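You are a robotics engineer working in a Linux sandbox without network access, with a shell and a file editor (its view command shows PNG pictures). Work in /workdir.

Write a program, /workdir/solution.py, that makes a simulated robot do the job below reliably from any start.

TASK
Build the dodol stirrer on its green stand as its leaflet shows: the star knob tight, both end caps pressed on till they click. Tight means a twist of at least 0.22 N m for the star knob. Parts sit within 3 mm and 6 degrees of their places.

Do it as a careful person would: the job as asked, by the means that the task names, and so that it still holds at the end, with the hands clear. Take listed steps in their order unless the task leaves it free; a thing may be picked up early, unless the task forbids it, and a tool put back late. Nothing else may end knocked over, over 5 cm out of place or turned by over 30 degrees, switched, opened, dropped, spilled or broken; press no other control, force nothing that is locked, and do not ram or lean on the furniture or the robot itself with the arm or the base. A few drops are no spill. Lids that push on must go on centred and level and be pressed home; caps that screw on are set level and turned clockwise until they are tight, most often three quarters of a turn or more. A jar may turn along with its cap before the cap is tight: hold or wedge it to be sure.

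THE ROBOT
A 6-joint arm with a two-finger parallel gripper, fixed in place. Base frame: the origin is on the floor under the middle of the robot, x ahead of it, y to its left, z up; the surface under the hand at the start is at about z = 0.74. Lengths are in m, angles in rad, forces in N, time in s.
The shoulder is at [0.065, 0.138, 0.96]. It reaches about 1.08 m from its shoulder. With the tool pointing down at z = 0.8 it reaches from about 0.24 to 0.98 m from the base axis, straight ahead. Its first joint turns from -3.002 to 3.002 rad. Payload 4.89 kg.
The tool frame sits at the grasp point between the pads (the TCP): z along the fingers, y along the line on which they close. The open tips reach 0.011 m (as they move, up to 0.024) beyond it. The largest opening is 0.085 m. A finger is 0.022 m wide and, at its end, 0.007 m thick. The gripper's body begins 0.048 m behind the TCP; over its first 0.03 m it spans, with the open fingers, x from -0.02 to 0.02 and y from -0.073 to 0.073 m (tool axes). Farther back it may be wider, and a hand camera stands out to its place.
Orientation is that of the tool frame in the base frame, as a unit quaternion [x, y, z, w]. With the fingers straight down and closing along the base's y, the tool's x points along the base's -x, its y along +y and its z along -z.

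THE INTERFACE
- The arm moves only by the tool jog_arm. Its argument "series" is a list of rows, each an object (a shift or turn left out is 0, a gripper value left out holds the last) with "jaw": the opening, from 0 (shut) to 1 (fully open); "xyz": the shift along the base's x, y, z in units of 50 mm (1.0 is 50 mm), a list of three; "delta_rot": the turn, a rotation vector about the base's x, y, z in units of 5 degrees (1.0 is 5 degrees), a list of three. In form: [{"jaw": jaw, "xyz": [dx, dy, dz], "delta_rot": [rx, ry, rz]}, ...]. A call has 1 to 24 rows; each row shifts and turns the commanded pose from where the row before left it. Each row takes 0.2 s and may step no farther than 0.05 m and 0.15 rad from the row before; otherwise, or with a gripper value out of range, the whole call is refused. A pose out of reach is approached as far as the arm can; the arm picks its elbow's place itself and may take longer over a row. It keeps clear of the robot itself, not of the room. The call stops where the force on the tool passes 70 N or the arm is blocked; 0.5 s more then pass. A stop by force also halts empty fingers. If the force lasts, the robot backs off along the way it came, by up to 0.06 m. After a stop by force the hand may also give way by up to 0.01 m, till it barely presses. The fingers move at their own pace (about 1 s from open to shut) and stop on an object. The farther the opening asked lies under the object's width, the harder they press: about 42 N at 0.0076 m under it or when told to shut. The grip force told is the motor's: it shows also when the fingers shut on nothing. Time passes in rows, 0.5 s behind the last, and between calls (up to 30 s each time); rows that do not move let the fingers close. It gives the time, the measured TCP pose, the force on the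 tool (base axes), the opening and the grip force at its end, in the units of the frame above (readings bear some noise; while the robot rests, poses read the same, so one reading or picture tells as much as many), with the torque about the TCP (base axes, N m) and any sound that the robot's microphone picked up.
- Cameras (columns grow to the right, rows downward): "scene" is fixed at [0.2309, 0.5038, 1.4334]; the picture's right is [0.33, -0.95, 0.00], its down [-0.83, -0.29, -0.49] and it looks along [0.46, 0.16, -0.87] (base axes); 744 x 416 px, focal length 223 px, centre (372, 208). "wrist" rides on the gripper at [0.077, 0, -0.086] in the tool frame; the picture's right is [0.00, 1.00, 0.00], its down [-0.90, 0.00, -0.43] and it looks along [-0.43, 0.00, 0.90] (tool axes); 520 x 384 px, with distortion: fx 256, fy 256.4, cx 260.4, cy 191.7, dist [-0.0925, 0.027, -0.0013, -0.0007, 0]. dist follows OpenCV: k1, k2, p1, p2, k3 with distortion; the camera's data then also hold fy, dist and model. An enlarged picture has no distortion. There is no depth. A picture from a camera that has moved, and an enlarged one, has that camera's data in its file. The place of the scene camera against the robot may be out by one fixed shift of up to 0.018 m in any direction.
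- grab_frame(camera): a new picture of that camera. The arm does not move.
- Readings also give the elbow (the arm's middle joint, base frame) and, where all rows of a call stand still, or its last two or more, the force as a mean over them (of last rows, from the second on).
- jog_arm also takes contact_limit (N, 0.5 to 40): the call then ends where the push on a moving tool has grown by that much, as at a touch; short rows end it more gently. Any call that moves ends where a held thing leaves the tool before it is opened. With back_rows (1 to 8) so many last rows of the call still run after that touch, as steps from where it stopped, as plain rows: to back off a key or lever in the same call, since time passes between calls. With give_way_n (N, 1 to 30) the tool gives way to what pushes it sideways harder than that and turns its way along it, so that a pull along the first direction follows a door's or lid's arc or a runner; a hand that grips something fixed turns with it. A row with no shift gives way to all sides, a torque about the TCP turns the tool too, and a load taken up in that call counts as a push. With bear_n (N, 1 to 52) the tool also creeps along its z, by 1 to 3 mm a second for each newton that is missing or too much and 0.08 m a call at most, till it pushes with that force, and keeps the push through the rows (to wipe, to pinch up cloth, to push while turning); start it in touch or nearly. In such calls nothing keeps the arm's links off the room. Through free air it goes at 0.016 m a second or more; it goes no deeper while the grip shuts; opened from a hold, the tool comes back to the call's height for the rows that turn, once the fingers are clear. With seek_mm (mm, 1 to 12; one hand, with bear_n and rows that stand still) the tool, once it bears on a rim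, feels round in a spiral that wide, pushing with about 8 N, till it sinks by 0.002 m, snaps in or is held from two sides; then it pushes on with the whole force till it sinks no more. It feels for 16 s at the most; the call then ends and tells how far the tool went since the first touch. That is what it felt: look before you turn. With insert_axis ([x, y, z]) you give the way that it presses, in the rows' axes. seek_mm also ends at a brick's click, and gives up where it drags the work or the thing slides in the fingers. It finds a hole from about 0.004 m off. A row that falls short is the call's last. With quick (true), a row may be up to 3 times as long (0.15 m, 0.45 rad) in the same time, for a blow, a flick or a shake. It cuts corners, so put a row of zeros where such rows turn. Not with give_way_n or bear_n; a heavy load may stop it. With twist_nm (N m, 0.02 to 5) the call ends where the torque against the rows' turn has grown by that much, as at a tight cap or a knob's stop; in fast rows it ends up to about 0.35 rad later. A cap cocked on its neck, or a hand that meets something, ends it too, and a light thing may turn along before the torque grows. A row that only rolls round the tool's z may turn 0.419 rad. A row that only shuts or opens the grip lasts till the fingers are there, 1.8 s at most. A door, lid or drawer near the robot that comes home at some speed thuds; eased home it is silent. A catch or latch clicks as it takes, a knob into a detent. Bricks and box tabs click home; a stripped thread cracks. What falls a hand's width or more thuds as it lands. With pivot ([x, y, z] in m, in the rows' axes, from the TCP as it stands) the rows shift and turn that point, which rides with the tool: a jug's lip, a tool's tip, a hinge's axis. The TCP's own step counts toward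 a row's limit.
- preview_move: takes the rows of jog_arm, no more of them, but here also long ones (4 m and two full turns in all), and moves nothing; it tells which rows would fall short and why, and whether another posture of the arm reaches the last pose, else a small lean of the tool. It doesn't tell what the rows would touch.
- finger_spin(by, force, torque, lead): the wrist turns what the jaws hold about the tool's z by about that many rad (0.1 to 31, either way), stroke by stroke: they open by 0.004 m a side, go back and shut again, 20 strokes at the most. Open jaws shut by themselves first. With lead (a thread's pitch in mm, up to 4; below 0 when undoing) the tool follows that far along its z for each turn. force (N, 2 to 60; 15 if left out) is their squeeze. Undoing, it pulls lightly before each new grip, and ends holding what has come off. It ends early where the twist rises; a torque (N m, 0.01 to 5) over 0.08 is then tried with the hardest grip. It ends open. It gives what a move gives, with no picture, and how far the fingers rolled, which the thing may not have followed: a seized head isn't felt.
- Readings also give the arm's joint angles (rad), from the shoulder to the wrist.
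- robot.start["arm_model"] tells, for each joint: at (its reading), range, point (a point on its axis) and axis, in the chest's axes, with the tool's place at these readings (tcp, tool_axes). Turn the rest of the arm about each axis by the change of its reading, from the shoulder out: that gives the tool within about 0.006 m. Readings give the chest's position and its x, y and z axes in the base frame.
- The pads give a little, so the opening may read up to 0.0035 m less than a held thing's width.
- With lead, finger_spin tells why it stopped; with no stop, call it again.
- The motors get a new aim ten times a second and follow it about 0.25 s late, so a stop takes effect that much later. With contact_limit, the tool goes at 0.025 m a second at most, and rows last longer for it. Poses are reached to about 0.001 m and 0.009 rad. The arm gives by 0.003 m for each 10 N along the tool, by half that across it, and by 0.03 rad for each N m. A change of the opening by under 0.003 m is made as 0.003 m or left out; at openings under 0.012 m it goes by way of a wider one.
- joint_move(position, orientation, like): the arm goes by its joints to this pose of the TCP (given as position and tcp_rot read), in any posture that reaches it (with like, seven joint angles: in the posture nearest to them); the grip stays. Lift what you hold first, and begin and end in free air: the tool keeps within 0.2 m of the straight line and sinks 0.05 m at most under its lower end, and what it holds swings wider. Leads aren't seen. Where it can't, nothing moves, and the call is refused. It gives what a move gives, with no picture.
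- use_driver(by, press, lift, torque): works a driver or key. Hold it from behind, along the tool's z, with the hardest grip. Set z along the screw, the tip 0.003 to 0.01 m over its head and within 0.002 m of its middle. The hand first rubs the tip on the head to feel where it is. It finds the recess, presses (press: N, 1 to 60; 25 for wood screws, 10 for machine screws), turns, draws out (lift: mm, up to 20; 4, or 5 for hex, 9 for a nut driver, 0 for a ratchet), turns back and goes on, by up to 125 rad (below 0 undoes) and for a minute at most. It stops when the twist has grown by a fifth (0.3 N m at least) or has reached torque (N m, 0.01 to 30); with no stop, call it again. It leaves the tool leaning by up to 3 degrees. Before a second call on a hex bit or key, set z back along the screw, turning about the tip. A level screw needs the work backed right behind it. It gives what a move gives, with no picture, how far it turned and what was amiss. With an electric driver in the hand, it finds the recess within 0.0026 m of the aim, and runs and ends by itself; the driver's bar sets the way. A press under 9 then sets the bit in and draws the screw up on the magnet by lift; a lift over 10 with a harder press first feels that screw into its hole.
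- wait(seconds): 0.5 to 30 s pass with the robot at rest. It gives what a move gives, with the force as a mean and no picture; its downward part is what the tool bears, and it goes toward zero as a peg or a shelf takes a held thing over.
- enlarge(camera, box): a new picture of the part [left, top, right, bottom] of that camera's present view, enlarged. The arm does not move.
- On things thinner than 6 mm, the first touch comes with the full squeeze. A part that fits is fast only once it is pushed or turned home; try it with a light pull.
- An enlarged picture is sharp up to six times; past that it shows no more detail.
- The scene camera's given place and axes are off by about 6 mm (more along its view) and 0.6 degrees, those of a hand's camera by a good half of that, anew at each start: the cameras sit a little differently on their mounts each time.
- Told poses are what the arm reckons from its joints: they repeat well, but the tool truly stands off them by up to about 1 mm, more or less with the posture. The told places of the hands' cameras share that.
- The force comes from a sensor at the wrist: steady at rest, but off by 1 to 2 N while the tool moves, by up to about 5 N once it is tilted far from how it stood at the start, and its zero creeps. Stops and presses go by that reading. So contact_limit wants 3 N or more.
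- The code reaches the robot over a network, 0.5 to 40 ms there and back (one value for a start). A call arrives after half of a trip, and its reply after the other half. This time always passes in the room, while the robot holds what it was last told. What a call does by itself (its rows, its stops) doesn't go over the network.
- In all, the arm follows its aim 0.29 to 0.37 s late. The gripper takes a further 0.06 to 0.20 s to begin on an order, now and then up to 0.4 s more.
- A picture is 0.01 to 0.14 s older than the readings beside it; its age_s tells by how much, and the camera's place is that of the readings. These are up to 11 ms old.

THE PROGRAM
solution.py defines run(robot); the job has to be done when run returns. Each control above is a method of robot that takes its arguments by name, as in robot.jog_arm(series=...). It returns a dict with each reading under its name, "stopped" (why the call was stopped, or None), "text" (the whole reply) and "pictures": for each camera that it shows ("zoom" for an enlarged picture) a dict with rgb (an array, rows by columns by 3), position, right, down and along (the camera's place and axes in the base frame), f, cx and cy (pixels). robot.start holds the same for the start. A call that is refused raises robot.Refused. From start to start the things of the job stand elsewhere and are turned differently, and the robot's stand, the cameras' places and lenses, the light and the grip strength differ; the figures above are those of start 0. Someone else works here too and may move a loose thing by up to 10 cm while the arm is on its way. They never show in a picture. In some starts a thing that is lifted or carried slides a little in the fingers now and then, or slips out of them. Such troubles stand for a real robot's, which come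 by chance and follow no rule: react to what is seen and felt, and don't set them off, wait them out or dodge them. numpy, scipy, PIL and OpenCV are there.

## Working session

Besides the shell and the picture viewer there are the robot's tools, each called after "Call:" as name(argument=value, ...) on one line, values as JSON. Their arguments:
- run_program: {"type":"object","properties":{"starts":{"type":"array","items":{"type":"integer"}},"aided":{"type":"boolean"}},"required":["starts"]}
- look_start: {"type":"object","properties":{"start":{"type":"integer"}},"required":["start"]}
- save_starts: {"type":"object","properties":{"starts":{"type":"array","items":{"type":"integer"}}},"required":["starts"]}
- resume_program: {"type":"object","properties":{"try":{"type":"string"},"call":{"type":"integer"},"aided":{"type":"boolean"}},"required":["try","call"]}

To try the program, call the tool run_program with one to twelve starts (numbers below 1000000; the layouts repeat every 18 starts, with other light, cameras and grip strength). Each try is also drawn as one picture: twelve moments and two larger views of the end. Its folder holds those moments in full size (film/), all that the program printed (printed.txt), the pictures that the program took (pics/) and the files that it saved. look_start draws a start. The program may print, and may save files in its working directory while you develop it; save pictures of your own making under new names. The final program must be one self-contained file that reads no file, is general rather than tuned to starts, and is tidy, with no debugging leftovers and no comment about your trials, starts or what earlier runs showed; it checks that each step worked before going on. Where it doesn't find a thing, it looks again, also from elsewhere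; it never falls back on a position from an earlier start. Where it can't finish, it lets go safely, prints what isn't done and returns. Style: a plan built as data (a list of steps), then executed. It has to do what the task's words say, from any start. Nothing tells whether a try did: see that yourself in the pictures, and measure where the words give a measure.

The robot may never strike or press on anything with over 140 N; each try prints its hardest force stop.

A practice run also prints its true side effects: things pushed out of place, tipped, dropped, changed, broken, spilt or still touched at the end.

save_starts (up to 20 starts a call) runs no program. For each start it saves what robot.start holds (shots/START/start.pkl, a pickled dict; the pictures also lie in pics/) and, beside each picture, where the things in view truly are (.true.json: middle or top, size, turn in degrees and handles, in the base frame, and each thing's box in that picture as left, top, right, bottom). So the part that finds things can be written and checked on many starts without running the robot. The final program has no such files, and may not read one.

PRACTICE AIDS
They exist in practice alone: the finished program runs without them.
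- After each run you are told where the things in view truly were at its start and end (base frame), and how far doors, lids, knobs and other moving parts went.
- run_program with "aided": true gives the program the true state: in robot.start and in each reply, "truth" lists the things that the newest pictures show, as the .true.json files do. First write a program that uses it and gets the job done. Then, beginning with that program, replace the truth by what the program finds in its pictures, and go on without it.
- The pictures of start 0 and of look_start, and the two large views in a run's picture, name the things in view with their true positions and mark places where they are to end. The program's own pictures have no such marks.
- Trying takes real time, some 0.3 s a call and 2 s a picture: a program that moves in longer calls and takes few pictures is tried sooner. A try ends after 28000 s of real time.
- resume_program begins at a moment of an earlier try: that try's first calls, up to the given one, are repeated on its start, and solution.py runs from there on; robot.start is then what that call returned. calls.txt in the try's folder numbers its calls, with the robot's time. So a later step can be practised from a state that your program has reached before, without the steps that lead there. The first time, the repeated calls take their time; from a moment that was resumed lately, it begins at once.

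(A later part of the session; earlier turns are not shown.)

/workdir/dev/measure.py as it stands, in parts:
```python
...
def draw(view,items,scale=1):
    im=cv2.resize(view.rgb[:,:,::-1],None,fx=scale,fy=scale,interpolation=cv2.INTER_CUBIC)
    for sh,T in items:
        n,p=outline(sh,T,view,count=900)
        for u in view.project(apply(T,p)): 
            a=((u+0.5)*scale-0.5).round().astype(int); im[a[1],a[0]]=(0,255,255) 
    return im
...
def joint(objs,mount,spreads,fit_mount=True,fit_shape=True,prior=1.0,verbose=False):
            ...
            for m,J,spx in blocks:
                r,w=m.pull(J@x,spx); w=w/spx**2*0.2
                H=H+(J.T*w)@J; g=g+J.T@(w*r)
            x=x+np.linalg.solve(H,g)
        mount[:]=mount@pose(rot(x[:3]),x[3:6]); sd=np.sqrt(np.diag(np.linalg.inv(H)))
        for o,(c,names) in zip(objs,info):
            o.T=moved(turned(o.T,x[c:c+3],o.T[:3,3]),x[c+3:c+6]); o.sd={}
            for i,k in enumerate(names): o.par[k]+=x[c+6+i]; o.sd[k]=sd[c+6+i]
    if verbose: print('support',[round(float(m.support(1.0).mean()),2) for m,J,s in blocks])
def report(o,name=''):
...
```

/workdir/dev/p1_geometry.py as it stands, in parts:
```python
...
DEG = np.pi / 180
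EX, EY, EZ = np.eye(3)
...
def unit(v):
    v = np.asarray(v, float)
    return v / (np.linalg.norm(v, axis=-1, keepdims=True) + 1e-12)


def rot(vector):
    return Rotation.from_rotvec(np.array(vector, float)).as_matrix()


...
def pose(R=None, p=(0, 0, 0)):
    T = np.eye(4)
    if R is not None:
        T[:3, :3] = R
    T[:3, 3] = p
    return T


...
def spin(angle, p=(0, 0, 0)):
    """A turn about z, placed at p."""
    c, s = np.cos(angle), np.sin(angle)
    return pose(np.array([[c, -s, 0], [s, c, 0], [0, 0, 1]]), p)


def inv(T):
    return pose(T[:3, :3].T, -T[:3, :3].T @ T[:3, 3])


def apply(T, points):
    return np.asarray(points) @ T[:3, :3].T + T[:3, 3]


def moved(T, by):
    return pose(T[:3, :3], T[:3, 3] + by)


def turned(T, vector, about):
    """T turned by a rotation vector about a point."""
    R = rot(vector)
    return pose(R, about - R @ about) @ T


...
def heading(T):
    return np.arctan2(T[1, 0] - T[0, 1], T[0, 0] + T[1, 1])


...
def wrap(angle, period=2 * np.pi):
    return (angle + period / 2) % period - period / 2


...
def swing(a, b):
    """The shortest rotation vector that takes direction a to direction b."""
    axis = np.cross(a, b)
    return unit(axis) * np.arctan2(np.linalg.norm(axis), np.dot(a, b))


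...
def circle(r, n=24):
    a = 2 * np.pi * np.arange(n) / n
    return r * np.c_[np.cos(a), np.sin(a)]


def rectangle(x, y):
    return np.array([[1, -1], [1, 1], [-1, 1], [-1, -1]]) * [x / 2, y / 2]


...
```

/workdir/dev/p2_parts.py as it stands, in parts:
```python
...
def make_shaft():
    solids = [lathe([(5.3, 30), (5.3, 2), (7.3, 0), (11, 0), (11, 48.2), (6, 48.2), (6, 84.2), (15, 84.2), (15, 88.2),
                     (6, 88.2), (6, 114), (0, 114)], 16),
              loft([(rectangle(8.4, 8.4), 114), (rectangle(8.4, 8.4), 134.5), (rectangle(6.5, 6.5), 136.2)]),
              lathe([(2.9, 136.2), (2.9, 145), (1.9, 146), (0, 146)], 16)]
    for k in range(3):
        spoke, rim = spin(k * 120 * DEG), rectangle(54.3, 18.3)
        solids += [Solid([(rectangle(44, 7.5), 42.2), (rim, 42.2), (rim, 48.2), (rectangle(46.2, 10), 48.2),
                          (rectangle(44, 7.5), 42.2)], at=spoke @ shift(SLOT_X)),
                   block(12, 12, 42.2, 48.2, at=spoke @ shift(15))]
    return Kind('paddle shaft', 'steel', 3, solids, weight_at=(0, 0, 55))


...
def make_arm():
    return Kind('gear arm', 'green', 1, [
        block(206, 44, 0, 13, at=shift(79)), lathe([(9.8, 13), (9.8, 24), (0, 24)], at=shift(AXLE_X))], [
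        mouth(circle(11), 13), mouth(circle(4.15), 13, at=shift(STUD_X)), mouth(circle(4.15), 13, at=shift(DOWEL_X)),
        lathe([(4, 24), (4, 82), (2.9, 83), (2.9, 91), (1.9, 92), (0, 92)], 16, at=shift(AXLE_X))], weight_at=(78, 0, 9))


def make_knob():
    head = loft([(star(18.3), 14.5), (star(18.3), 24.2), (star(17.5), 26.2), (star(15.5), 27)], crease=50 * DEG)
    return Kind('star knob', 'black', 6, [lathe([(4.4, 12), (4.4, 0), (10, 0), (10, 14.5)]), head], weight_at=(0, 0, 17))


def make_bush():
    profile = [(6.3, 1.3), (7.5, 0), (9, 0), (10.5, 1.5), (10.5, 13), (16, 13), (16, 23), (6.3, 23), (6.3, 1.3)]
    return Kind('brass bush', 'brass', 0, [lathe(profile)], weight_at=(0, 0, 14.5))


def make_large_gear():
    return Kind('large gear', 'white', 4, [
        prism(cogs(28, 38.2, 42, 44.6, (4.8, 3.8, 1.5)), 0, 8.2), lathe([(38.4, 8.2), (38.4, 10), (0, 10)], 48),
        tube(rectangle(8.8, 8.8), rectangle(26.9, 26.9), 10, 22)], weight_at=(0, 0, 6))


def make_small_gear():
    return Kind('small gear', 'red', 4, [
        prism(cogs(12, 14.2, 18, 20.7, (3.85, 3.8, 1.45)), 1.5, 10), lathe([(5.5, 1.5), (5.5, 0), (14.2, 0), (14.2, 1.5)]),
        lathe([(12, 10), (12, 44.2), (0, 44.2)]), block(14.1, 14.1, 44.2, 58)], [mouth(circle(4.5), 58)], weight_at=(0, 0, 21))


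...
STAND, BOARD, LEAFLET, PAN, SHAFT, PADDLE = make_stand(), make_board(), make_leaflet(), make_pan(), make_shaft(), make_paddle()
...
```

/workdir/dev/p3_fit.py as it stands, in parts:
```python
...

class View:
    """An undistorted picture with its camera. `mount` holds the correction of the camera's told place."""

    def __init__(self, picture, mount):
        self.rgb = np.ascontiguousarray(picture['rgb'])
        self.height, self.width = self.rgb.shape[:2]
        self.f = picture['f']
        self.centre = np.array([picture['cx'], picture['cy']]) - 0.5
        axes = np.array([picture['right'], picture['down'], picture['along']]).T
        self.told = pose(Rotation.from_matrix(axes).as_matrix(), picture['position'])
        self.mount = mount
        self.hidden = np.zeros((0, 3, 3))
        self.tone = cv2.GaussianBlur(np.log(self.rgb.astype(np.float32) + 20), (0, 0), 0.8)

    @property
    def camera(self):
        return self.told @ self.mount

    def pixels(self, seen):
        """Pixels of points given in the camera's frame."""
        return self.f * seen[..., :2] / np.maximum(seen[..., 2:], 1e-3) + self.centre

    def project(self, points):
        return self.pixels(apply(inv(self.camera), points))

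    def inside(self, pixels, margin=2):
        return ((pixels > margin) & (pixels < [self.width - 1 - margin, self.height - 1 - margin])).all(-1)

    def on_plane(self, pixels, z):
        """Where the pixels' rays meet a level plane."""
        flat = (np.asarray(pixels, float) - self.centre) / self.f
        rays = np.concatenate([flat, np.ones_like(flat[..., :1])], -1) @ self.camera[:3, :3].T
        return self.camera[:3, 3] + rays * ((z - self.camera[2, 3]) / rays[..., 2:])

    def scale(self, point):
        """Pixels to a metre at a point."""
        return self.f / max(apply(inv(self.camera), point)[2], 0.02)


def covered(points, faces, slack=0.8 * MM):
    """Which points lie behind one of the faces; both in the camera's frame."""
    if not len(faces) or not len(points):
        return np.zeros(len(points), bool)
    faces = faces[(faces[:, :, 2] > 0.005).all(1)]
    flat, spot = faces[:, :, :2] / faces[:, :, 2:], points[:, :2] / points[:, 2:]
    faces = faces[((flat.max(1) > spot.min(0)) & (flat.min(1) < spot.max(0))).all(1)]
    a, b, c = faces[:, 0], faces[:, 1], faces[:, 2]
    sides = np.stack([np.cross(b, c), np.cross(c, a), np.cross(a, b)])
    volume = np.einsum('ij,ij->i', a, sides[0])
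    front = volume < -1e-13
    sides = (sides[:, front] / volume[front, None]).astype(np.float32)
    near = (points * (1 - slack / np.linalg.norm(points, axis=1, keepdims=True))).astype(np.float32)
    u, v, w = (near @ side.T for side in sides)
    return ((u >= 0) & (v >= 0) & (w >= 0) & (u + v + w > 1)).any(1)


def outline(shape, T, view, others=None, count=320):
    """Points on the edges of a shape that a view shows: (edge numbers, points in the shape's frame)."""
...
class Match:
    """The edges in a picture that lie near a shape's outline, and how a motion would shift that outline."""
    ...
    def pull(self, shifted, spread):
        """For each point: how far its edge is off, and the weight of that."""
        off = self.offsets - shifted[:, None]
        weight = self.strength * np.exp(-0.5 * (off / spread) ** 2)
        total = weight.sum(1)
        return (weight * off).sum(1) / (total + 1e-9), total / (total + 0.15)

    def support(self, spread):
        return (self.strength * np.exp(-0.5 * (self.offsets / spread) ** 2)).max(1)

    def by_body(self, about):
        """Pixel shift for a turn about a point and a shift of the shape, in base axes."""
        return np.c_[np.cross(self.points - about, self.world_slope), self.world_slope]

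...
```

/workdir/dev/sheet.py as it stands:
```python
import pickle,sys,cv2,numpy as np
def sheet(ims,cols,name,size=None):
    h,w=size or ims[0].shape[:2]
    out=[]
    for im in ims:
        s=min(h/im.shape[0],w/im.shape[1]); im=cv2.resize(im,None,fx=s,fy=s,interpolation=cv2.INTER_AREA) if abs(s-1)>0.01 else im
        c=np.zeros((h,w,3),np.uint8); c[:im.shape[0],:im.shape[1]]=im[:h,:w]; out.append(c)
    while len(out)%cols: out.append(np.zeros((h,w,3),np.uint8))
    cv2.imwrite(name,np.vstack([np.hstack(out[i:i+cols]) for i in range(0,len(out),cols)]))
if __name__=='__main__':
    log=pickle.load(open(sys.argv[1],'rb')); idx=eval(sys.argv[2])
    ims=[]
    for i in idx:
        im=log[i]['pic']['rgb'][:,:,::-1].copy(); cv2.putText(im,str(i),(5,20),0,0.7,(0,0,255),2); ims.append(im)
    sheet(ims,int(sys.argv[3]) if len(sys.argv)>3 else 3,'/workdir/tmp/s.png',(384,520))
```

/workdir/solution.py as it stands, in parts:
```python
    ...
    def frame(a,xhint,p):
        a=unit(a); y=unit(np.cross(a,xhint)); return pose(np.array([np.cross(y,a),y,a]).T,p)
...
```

View /workdir/tmp/all0.png

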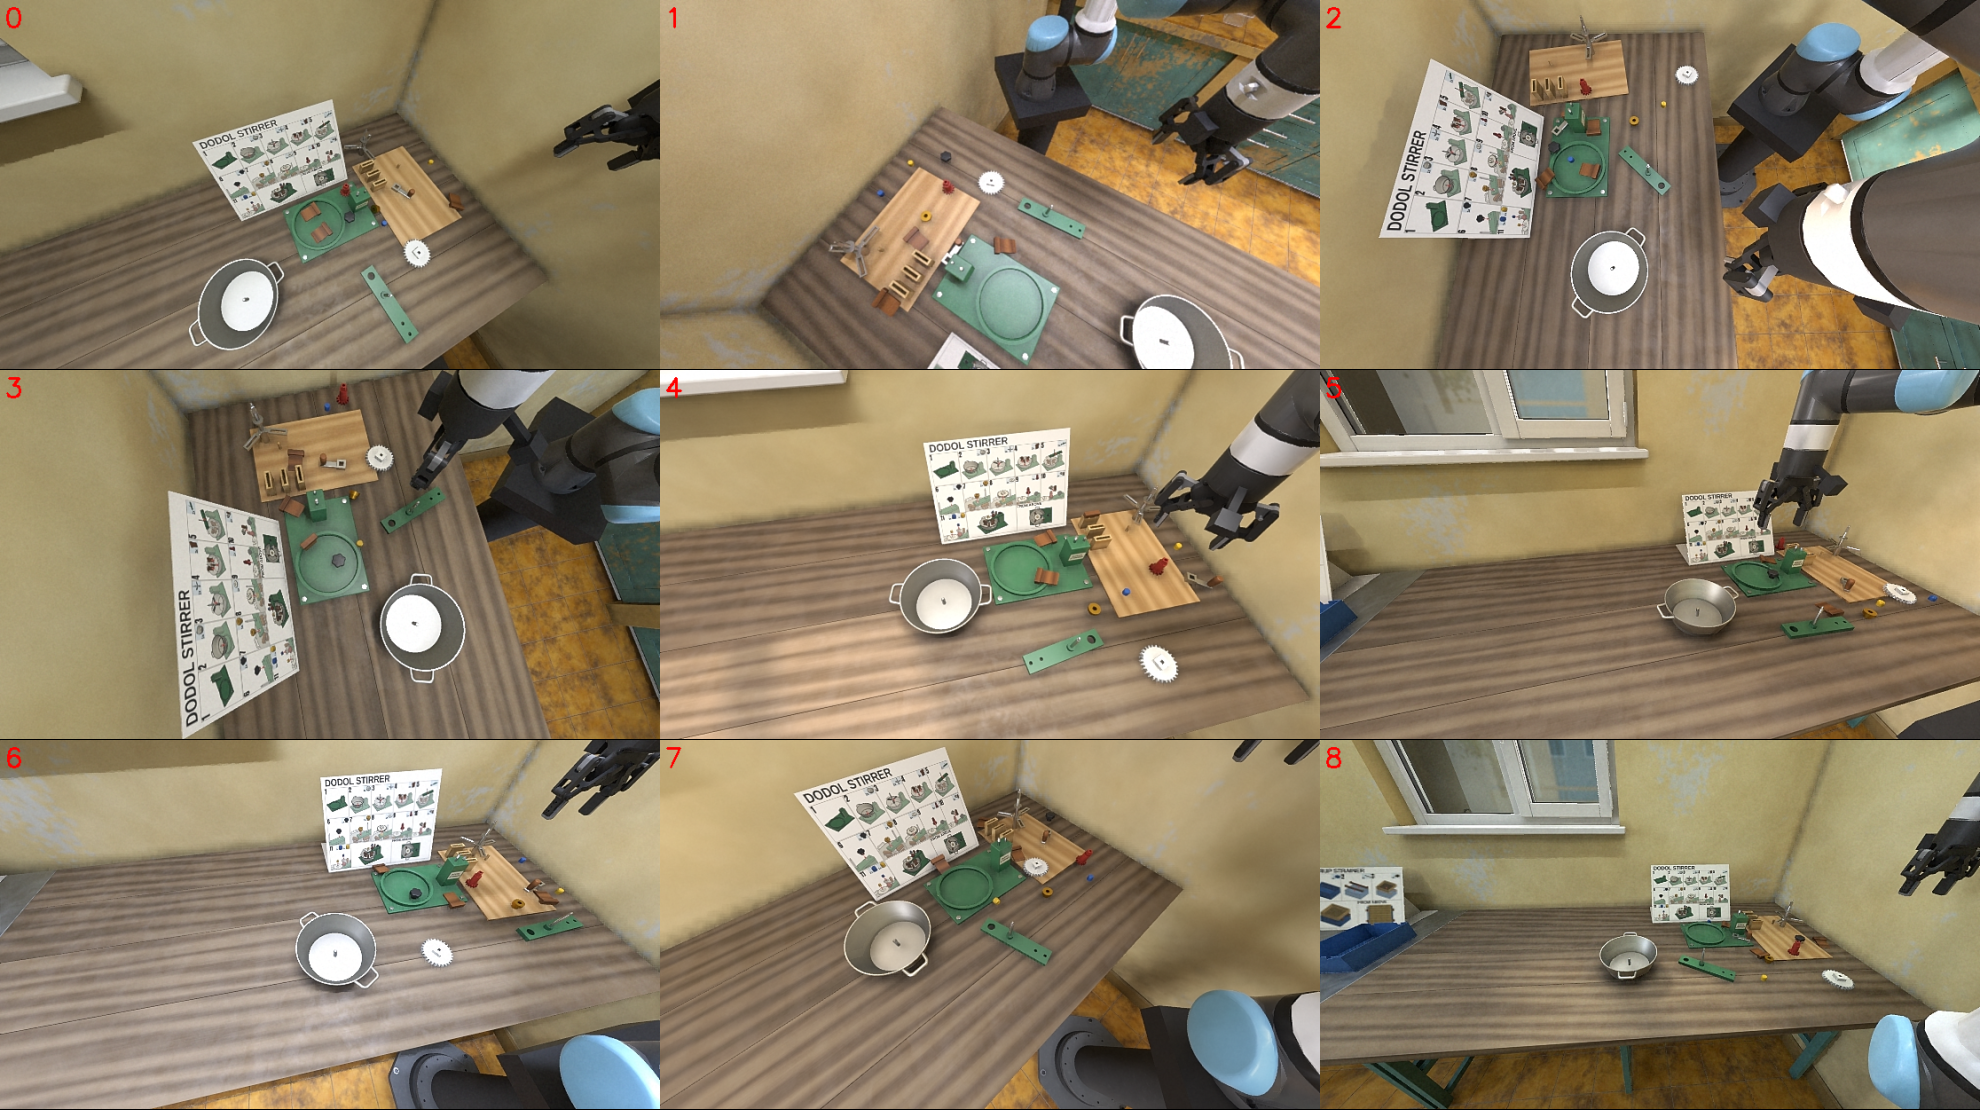

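View /workdir/tmp/all9.png

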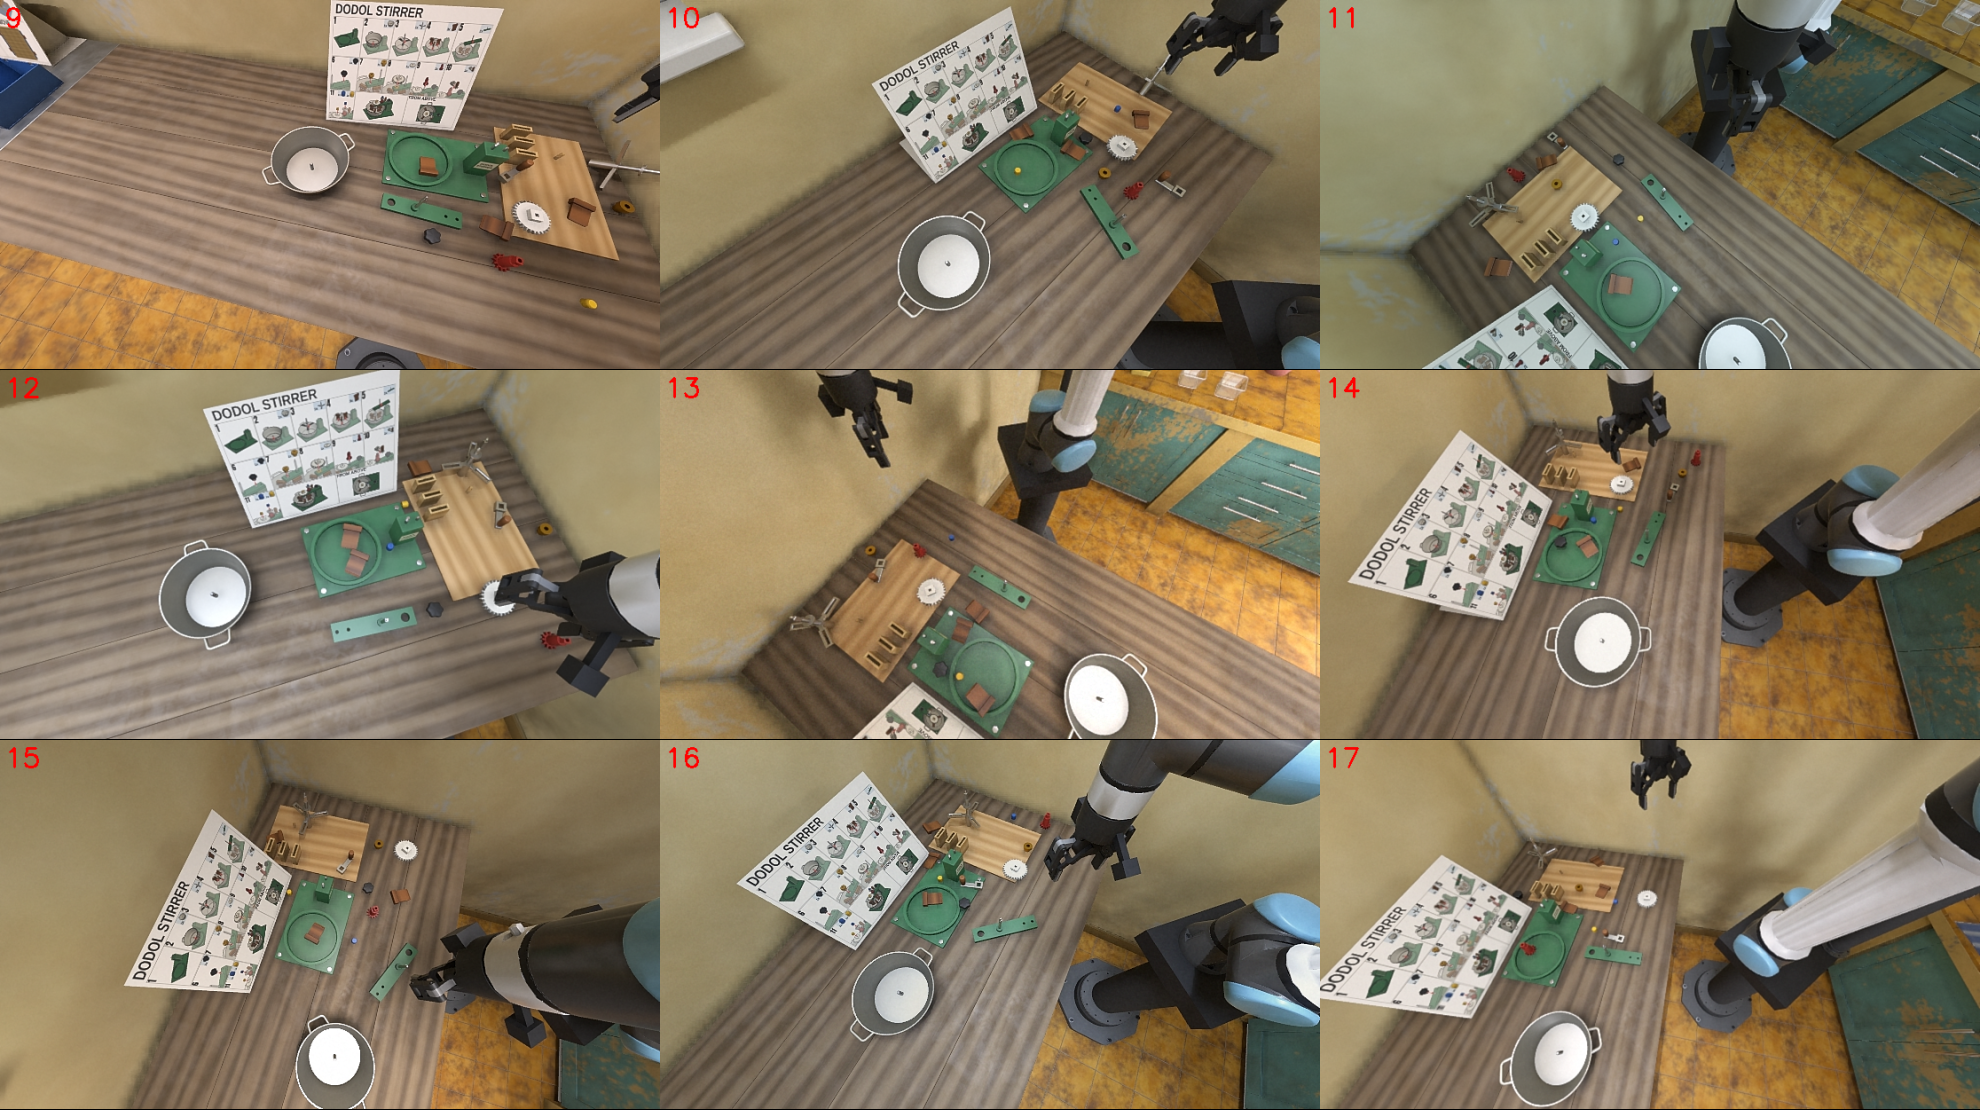

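```bash
cd /workdir/dev; cat > p4_search.py <<'E'
from p3_fit import *  # DEV
from p2_parts import *  # DEV


# ---------------------------------------------------------------- searching a picture for a thing

def sphere(count):
    k = np.arange(count) + 0.5
    z = 1 - 2 * k / count
    return np.c_[np.sqrt(1 - z * z) * np.cos(2.39996 * k), np.sqrt(1 - z * z) * np.sin(2.39996 * k), z]


class Templates:
    """How a kind looks from all sides: points on its visible edges and on its visible paint, in its own frame."""
    SIDES = sphere(260)
    EDGE_POINTS, PAINT_POINTS = 72, 24
    _made = {}

    @classmethod
    def of(cls, kind):
        return cls._made.setdefault(kind, None) or cls._made.__setitem__(kind, cls(kind)) or cls._made[kind]

    def __init__(self, kind):
        self.kind = kind
        n = len(self.SIDES)
        self.ready = np.zeros(n, bool)
        self.points, self.ways = np.zeros((2, n, self.EDGE_POINTS, 3), np.float32)
        self.paint = np.zeros((n, self.PAINT_POINTS, 3), np.float32)

    def _make(self, k):
        shape, side = self.kind.shape, self.SIDES[k]
        axes = rot(swing(EZ, -side))
        away = max(0.45, 2.5 * shape.radius)
        eye = Eye(pose(axes, shape.middle + away * side), 280 * away / shape.radius, 1000, 1000)
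        number, points = outline(shape, np.eye(4), eye, count=300)
        pick = np.linspace(0, len(points) - 1, self.EDGE_POINTS).astype(int)
        self.points[k] = points[pick]
        self.ways[k] = unit(shape.edges[number[pick], 1] - shape.edges[number[pick], 0])
        spots = painted_spots(self.kind, np.eye(4), eye)
        self.paint[k] = spots[np.linspace(0, len(spots) - 1, self.PAINT_POINTS).astype(int)]
        self.ready[k] = True

    def seen_from(self, sides):
        nearest = np.argmax(sides @ self.SIDES.T, axis=1)
        for k in set(nearest[~self.ready[nearest]]):
            self._make(k)
        return self.points[nearest], self.ways[nearest], self.paint[nearest]


def painted_spots(kind, T, view, others=None):
    """Points of a thing's paint that a view shows, in the thing's frame."""
    seen = inv(view.camera) @ T
    there = apply(seen, kind.spots)
    faces = [apply(seen, kind.shape.faces), view.hidden] + ([] if others is None else [apply(inv(view.camera), others)])
    return kind.spots[view.inside(view.pixels(there)) & ~covered(there, np.concatenate(faces))]


def edge_maps(tone, bins=8):
    """For each direction across an edge: how surely such an edge lies at or next to a pixel."""
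    dx, dy = (cv2.Sobel(tone, cv2.CV_32F, *d) / 8 for d in ((1, 0), (0, 1)))
    dx, dy = (np.dstack([d.mean(2), d - d.mean(2, keepdims=True)]) for d in (dx, dy))
    xx, yy, xy = (dx * dx).sum(2), (dy * dy).sum(2), (dx * dy).sum(2)
    power = xx + yy
    strength = power / (power + 0.04 ** 2) * np.sqrt(power / (cv2.dilate(power, np.ones((3, 3))) + 1e-9))
    maps = []
    for k in range(bins):
        agree = ((xx - yy) * np.cos(2 * np.pi * k / bins) + 2 * xy * np.sin(2 * np.pi * k / bins)) / (power + 1e-9)
        found = cv2.dilate((strength * np.maximum(agree, 0) ** 2).astype(np.float32), np.ones((2, 2)))
        found = cv2.GaussianBlur(found, (0, 0), 0.7)
        maps.append(found - 0.7 * cv2.blur(found, (15, 15)))
    return np.array(maps)


def match_templates(kind, view, spot, attitudes, slack, likeness, size=30, keep=8):
    """The best poses of a kind whose middle shows near a spot; the attitudes come with their middles' heights."""
    turns, heights = attitudes
    shape, camera = kind.shape, view.camera
    pixel = view.project(spot)
    zoom = size / (shape.radius * view.scale(spot))
    reach = int(np.ceil(slack / shape.radius * size / 2)) * 2
    half = int(1.7 * size) + reach + 3
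    warp = np.c_[zoom * np.eye(2), half - zoom * pixel]
    crop = lambda image: cv2.warpAffine(cv2.GaussianBlur(image, (0, 0), max(0.4 / zoom, 0.3)), warp, (2 * half + 1,) * 2,
                                        borderMode=cv2.BORDER_REPLICATE)
    maps = np.concatenate([edge_maps(crop(view.tone)), crop(likeness)[None]])
    middles = view.on_plane(np.tile(pixel, (len(turns), 1)), heights[:, None])
    sides = np.einsum('hji,hj->hi', turns, unit(camera[:3, 3] - middles))
    points, ways, paint = Templates.of(kind).seen_from(sides)
    to_camera = (camera[:3, :3].T @ turns).transpose(0, 2, 1)
    origin = apply(inv(camera), middles)[:, None]
    flat = lambda local: (view.pixels((local - shape.middle) @ to_camera + origin) - pixel) * zoom
    at = flat(points)
    along = flat(points + 1e-3 * ways) - at
    layer = np.round(np.arctan2(along[..., 0], -along[..., 1]) / np.pi * 8).astype(int) % 8
    layer = np.c_[layer, np.full(paint.shape[:2], 8)]
    at = np.clip(np.round(np.concatenate([at, flat(paint)], 1)).astype(int), reach + 1 - half, half - reach - 1) + half
    weight = np.r_[np.full(points.shape[1], 1 / points.shape[1]), np.full(paint.shape[1], 0.4 / paint.shape[1])].astype(np.float32)
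    windows = np.lib.stride_tricks.sliding_window_view(maps, (2 * reach + 1,) * 2, (1, 2))
    scores, shifts = [], []
    for h in range(len(turns)):
        total = weight @ windows[layer[h], at[h, :, 1] - reach, at[h, :, 0] - reach].reshape(len(weight), -1)
        best = total.argmax()
        scores.append(total[best])
        shifts.append(divmod(best, 2 * reach + 1)[::-1])
    found = []
    for h in np.argsort(scores)[::-1][:30 * keep]:
        middle = view.on_plane(pixel + (np.array(shifts[h]) - reach) / zoom, heights[h])
        T = pose(turns[h], middle - turns[h] @ shape.middle)
        if all(apart(kind, T, other) > 0.3 * shape.radius for _, other in found):
            found.append((scores[h], T))
        if len(found) == keep:
            break
    return found


def apart(kind, A, B):
    """How far the farthest corner of a thing moves between two poses, turns that don't show aside."""
    B = nearest_twin(kind, B, A)
    corners = kind.shape.corners[::len(kind.shape.corners) // 24 + 1]
    return np.linalg.norm(apply(A, corners) - apply(B, corners), axis=1).max()


def nearest_twin(kind, T, like):
    """Of the poses that look the same as T, the one nearest to another."""
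    turn = heading(inv(T) @ like)
    period = 2 * np.pi / kind.fold if kind.fold else 1e-9
    return T @ spin(turn - wrap(turn, period))


def refine(kind, T, views, spreads, upright=False, others=None, count=260):
    """Fits a pose to the edges in the views; gives the pose and the share of its outline that was found."""
    shape = kind.shape
    firm = np.r_[np.full(2, 1e6 if upright else 1 / 0.25), 1 / 0.25, 1 / 0.02, 1 / 0.02, 1 / 0.006] ** 2
    for spread in spreads:
        middle = apply(T, shape.middle)
        matches = []
        for view in views:
            visible = outline(shape, T, view, others, count)
            if len(visible[0]) > 5:
                width = max(spread * view.scale(middle), 0.9)
                match = Match(shape, T, view, visible, int(2.2 * width + 2))
                matches.append((match, match.by_body(middle), width))
        if not matches:
            return T, 0.0
        step = np.zeros(6)
        for _ in range(5):
            H, g = np.diag(firm), -firm * step
            for match, J, width in matches:
                off, weight = match.pull(J @ step, width)
                weight = 0.2 * weight / width ** 2
                H, g = H + (J.T * weight) @ J, g + J.T @ (weight * off)
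            step = step + np.linalg.solve(H, g)
        T = moved(turned(T, step[:3], middle), step[3:])
    return T, np.concatenate([match.support(J @ step, width) for match, J, width in matches]).mean()
E
python - <<'E'
import re
s=open('/workdir/dev/p3_fit.py').read()
old=s[s.index('class View:'):s.index('    @property\n    def camera')]
s=s.replace(s[s.index('class View:'):s.index('    def pixels(self, seen)')],'''class Eye:
    """A pinhole camera. `mount` holds the correction of its told place, `hidden` the faces of the hand before it."""

    def __init__(self, told, f, width, height, centre=None, mount=np.eye(4)):
        self.told, self.mount, self.f, self.width, self.height = told, mount, f, width, height
        self.centre = np.array([width / 2, height / 2] if centre is None else centre) - 0.5
        self.hidden = np.zeros((0, 3, 3))

    @property
    def camera(self):
        return self.told @ self.mount

''')
s=s.replace('''def covered(points''','''class View(Eye):
    """An undistorted picture with its camera."""

    def __init__(self, picture, mount):
        self.rgb = np.ascontiguousarray(picture['rgb'])
        axes = np.array([picture['right'], picture['down'], picture['along']]).T
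        told = pose(Rotation.from_matrix(axes).as_matrix(), picture['position'])
        super().__init__(told, picture['f'], *self.rgb.shape[1::-1], (picture['cx'], picture['cy']), mount)
        self.tone = cv2.GaussianBlur(np.log(self.rgb.astype(np.float32) + 20), (0, 0), 0.8)


def covered(points''')
s=s.replace('''    def support(self, spread):
        return (self.strength * np.exp(-0.5 * (self.offsets / spread) ** 2)).max(1)''','''    def support(self, shifted, spread):
        return (self.strength * np.exp(-0.5 * ((self.offsets - shifted[:, None]) / spread) ** 2)).max(1)''')
open('/workdir/dev/p3_fit.py','w').write(s)
s=open('/workdir/dev/measure.py').read()
s=s.replace("m.support(1.0)","m.support(J@x,1.0)")
open('/workdir/dev/measure.py','w').write(s)
E
cat > t2.py <<'E'
import time
from measure import *
from p4_search import *
ims=[];out={}
for s in range(18):
    st=pickle.load(open(f'/workdir/shots/{s}/start.pkl','rb')); t0=time.time()
    v=View(st['pictures']['scene'],np.eye(4))
    t=v.tone; g=np.clip((t[...,1]-t[...,0]-0.05)/0.15,0,1)*np.clip((t[...,1]-t[...,2])/0.08,0,1)
    xs=np.arange(-1.1,1.1,0.005); P=np.stack([*np.meshgrid(xs,xs),np.full((len(xs),)*2,0.75)],-1)
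    px=v.project(P).astype(np.float32); o=cv2.remap(g,px[...,0],px[...,1],1); r=np.hypot(P[...,0],P[...,1]); o=o*(r<1.05)
    o=cv2.GaussianBlur(o,(0,0),12); res=[]
    yaws=np.arange(72)*5*DEG; turns=np.array([spin(a)[:3,:3] for a in yaws]); hs=np.full(72,0.74+STAND.shape.middle[2])
    for k in range(3):
        i,j=np.unravel_index(o.argmax(),o.shape)
        if o[i,j]<0.2: break
        spot=P[i,j].copy(); cv2.circle(o,(int(j),int(i)),40,0,-1)
        spot[2]=hs[0]
        for sc,T in match_templates(STAND,v,spot,(turns,hs),0.07,g,size=45,keep=3):
            T,f=refine(STAND,T,[v],[0.008,0.005,0.003],upright=True); res.append((f,sc,T))
    res.sort(key=lambda r:-r[0]); T=res[0][2]; out[s]=T
    print(s,[(round(f,2),round(float(sc),2),round(heading(T)/DEG)) for f,sc,T in res[:4]],T[:3,3].round(3),round(time.time()-t0,2))
    im=draw(v,[(STAND.shape,T)],2); c=(v.project(apply(T,STAND.shape.middle))*2).astype(int); ims.append(im[max(c[1]-130,0):c[1]+130,max(c[0]-160,0):c[0]+160])
sheet(ims,6,'/workdir/tmp/s.png',(260,320)); pickle.dump(out,open('/workdir/tmp/stands.pkl','wb'))
E
python t2.py
```

```text
0 [(np.float64(0.69), 0.69, -46), (np.float64(0.39), 0.51, -66), (np.float64(0.36), 0.53, 134), (np.float64(0.22), 0.41, -36)] [0.425 0.613 0.747] 0.17
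1 [(np.float64(0.77), 0.64, -45), (np.float64(0.58), 0.49, 45), (np.float64(0.39), 0.54, -22), (np.float64(0.2), 0.36, 37)] [0.35  0.68  0.741] 0.23
2 [(np.float64(0.69), 0.6, -45), (np.float64(0.27), 0.51, 136), (np.float64(0.26), 0.49, 121), (np.float64(0.24), 0.46, 59)] [0.387 0.645 0.74 ] 0.15
3 [(np.float64(0.73), 0.75, -45), (np.float64(0.4), 0.39, 76), (np.float64(0.38), 0.53, 135), (np.float64(0.37), 0.53, -68)] [0.458 0.571 0.739] 0.12
4 [(np.float64(0.69), 0.62, -46), (np.float64(0.39), 0.51, -73), (np.float64(0.36), 0.51, 134), (np.float64(0.28), 0.46, 134)] [0.45  0.65  0.736] 0.15
5 [(np.float64(0.62), 0.56, -90), (np.float64(0.44), 0.48, -71), (np.float64(0.37), 0.46, -103), (np.float64(0.31), 0.48, 88)] [0.683 0.082 0.753] 0.13
6 [(np.float64(0.62), 0.69, -89), (np.float64(0.36), 0.53, 90), (np.float64(0.27), 0.31, 83), (np.float64(0.21), 0.26, -156)] [0.684 0.138 0.743] 0.12
7 [(np.float64(0.71), 0.62, -46), (np.float64(0.69), 0.49, -46), (np.float64(0.32), 0.47, 134), (np.float64(0.23), 0.46, 64)] [0.488 0.617 0.751] 0.13
8 [(np.float64(0.59), 0.6, -89), (np.float64(0.41), 0.47, -87), (np.float64(0.39), 0.51, 176), (np.float64(0.36), 0.49, 140)] [0.841 0.183 0.745] 0.12
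9 [(np.float64(0.76), 0.69, -45), (np.float64(0.55), 0.46, 45), (np.float64(0.52), 0.54, -135), (np.float64(0.46), 0.47, -125)] [0.457 0.631 0.755] 0.13
10 [(np.float64(0.73), 0.62, -45), (np.float64(0.26), 0.43, 125), (np.float64(0.26), 0.52, 139), (np.float64(0.25), 0.48, 134)] [0.46  0.571 0.748] 0.13
11 [(np.float64(0.78), 0.8, -45), (np.float64(0.39), 0.58, -26), (np.float64(0.38), 0.6, 135), (np.float64(0.27), 0.44, 30)] [0.458 0.715 0.742] 0.13
12 [(np.float64(0.76), 0.67, -46), (np.float64(0.53), 0.42, 44), (np.float64(0.41), 0.51, -63), (np.float64(0.38), 0.52, 134)] [0.451 0.574 0.739] 0.13
13 [(np.float64(0.75), 0.64, -45), (np.float64(0.39), 0.48, 135), (np.float64(0.36), 0.49, -24), (np.float64(0.27), 0.49, 141)] [0.422 0.679 0.741] 0.12
14 [(np.float64(0.68), 0.53, -45), (np.float64(0.28), 0.52, 146), (np.float64(0.27), 0.51, 152), (np.float64(0.23), 0.44, 128)] [0.464 0.646 0.746] 0.13
15 [(np.float64(0.73), 0.74, -46), (np.float64(0.46), 0.41, 133), (np.float64(0.41), 0.57, 135), (np.float64(0.38), 0.56, -72)] [0.528 0.648 0.752] 0.12
16 [(np.float64(0.64), 0.59, -46), (np.float64(0.38), 0.53, 134), (np.float64(0.27), 0.52, 149), (np.float64(0.27), 0.48, 138)] [0.448 0.714 0.742] 0.12
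17 [(np.float64(0.7), 0.63, -45), (np.float64(0.35), 0.53, 134), (np.float64(0.22), 0.47, -82), (np.float64(0.16), 0.43, 64)] [0.497 0.674 0.739] 0.12
```

View /workdir/tmp/s.png

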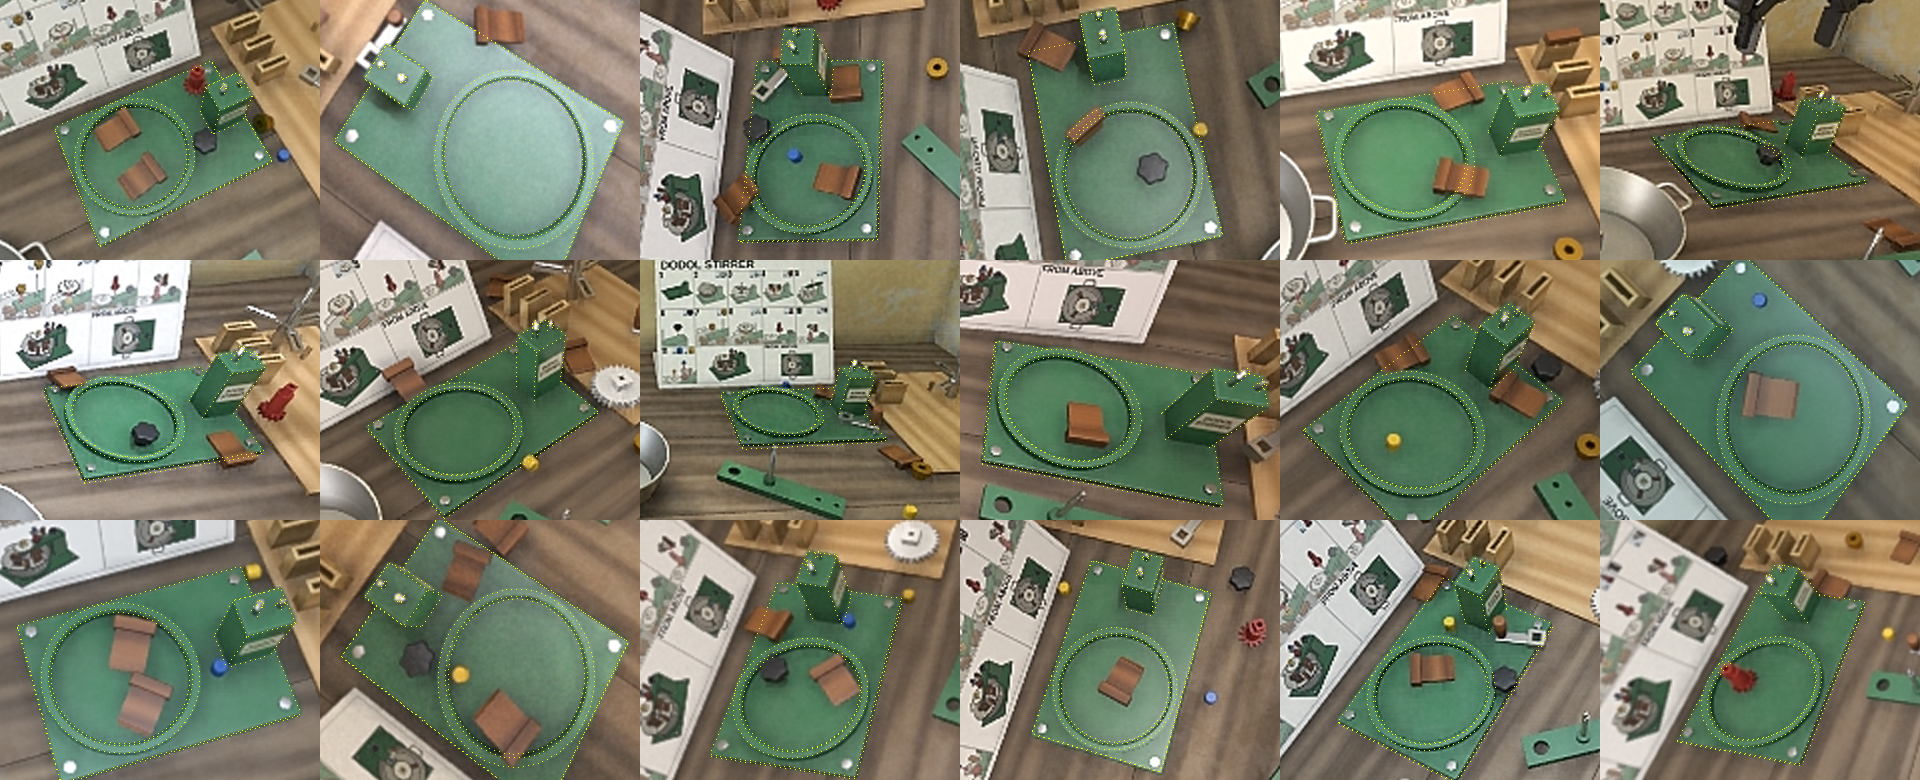

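```bash
cd /workdir/dev; cat > t3.py <<'E'
from measure import *
from p4_search import *
import json
S=pickle.load(open('/workdir/tmp/stands.pkl','rb'))
im=np.full((1000,1400,3),255,np.uint8); f=lambda p:(int(700+p[0]*1000),int(330-p[1]*1000))
col={'stirrer pan':(128,128,128),'paddle shaft':(0,0,0),'stirrer paddle':(30,70,140),'gear arm':(0,160,0),'brass bush':(0,160,200),'large gear':(220,200,200),'small gear':(0,0,255),'crank':(255,0,255),'star knob':(80,0,80),'yellow end cap':(0,230,255),'blue end cap':(255,0,0)}
for s in range(18):
    st=pickle.load(open(f'/workdir/shots/{s}/start.pkl','rb')); I=inv(S[s])
    for t in json.load(open(f'/workdir/shots/{s}/pics/000_scene.true.json'))['things']:
        p=apply(I,t['centre']); cv2.circle(im,f(p),7,col[t['name']],-1); cv2.putText(im,str(s),f(p+[0.006,0,0]),0,0.35,(0,0,0))
    b=apply(I,[0.06,0,0.96]); h=apply(I,st['position']); print(s,'base',b.round(2),'hand',h.round(2))
    cv2.putText(im,'B%d'%s,f(b),0,0.45,(255,0,0)); cv2.putText(im,'H%d'%s,f(h),0,0.45,(0,100,255))
cv2.rectangle(im,f((-0.1,0.1)),f((0.19,-0.1)),(0,128,0)); 
for x in np.arange(-0.6,0.7,0.1): cv2.putText(im,'%.1f'%x,f((x,0.31)),0,0.4,(0,0,0))
for y in np.arange(-0.6,0.4,0.1): cv2.putText(im,'%.1f'%y,f((-0.69,y)),0,0.4,(0,0,0))
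cv2.imwrite('/workdir/tmp/s.png',im)
E
python t3.py
```

```text
0 base [ 0.18 -0.69  0.21] hand [ 0.49 -0.22  0.37]
1 base [ 0.27 -0.69  0.22] hand [-0.12 -0.37  0.31]
2 base [ 0.23 -0.69  0.22] hand [-0.24 -0.38  0.39]Traceback (most recent call last):
  File "/workdir/dev/t3.py", line 10, in <module>
    p=apply(I,t['centre']); cv2.circle(im,f(p),7,col[t['name']],-1); cv2.putText(im,str(s),f(p+[0.006,0,0]),0,0.35,(0,0,0))
                                                 ~~~^^^^^^^^^^^
KeyError: 'stirrer parts board'
```

View /workdir/tmp/s.png

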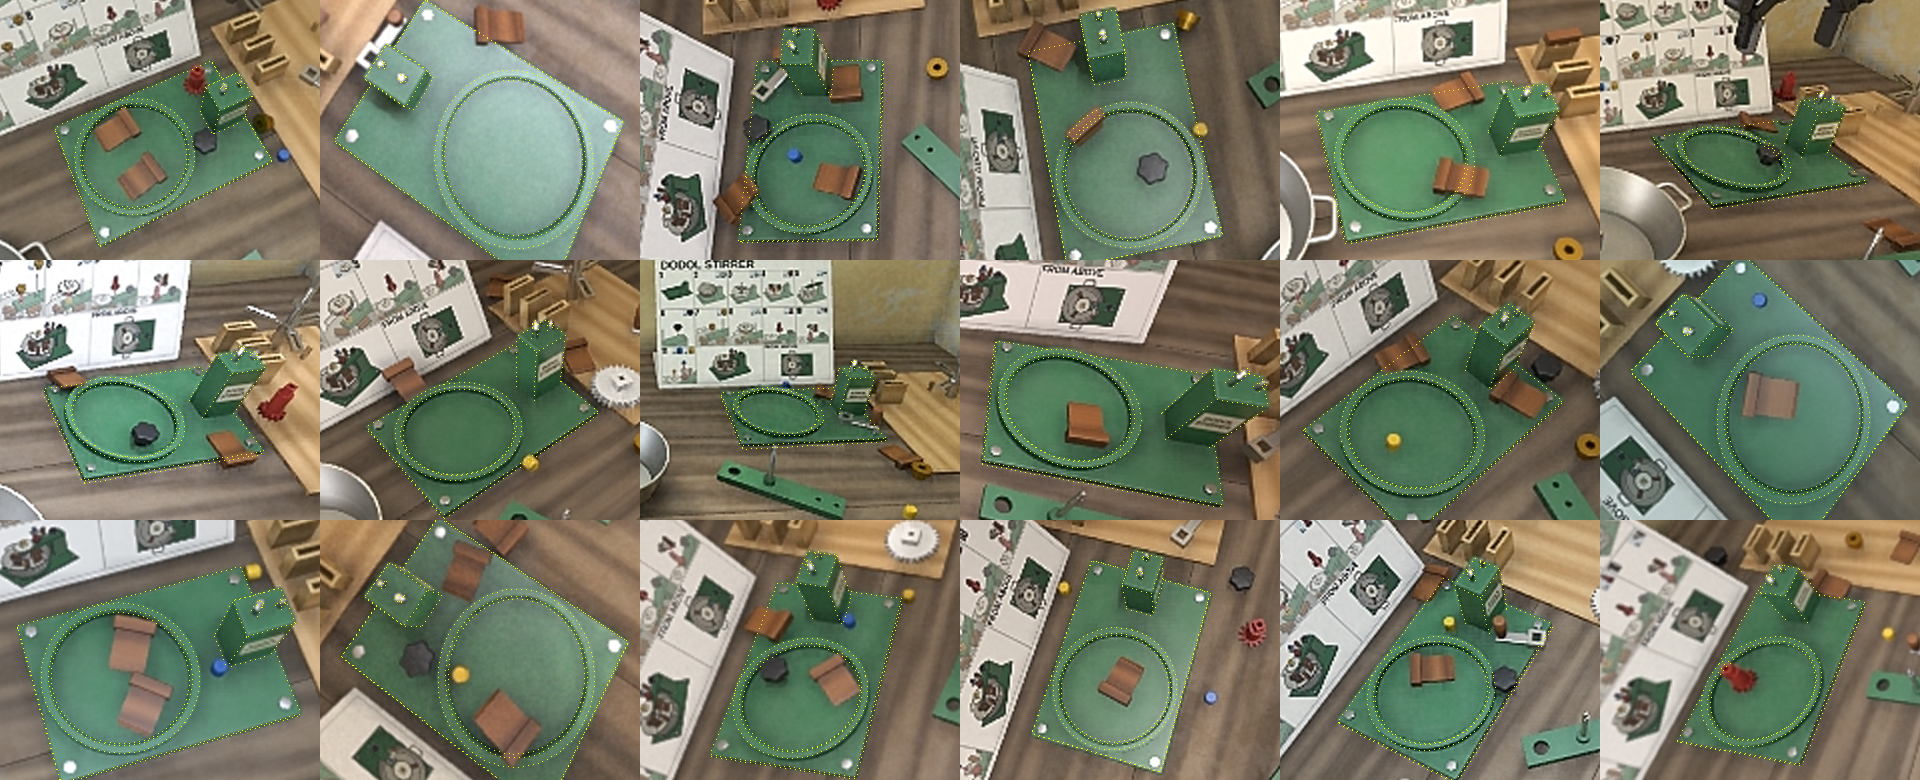

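```bash
cd /workdir/dev; sed -i "s/col\[t\['name'\]\]/col.get(t['name'],(200,255,200))/" t3.py; python t3.py
```

```text
0 base [ 0.18 -0.69  0.21] hand [ 0.49 -0.22  0.37]
1 base [ 0.27 -0.69  0.22] hand [-0.12 -0.37  0.31]
2 base [ 0.23 -0.69  0.22] hand [-0.24 -0.38  0.39]
3 base [ 0.12 -0.69  0.22] hand [ 0.08 -0.19  0.33]
4 base [ 0.19 -0.73  0.22] hand [ 0.23 -0.16  0.34]
5 base [ 0.08 -0.62  0.21] hand [-0.18 -0.21  0.32]
6 base [ 0.13 -0.63  0.22] hand [ 0.21 -0.13  0.32]
7 base [ 0.15 -0.74  0.21] hand [ 0.47 -0.36  0.36]
8 base [ 0.17 -0.78  0.22] hand [ 0.36 -0.38  0.36]
9 base [ 0.17 -0.73  0.2 ] hand [ 0.16 -0.13  0.31]
10 base [ 0.12 -0.69  0.21] hand [ 0.22 -0.17  0.32]
11 base [ 0.23 -0.79  0.22] hand [ 0.07 -0.35  0.39]
12 base [ 0.14 -0.68  0.22] hand [ 0.19 -0.24  0.3 ]
13 base [ 0.23 -0.74  0.22] hand [ 0.42 -0.27  0.35]
14 base [ 0.17 -0.74  0.21] hand [ 0.13 -0.19  0.32]
15 base [ 0.14 -0.79  0.21] hand [-0.03 -0.27  0.3 ]
16 base [ 0.24 -0.78  0.22] hand [ 0.11 -0.34  0.31]
17 base [ 0.17 -0.78  0.22] hand [ 0.36 -0.36  0.39]
```

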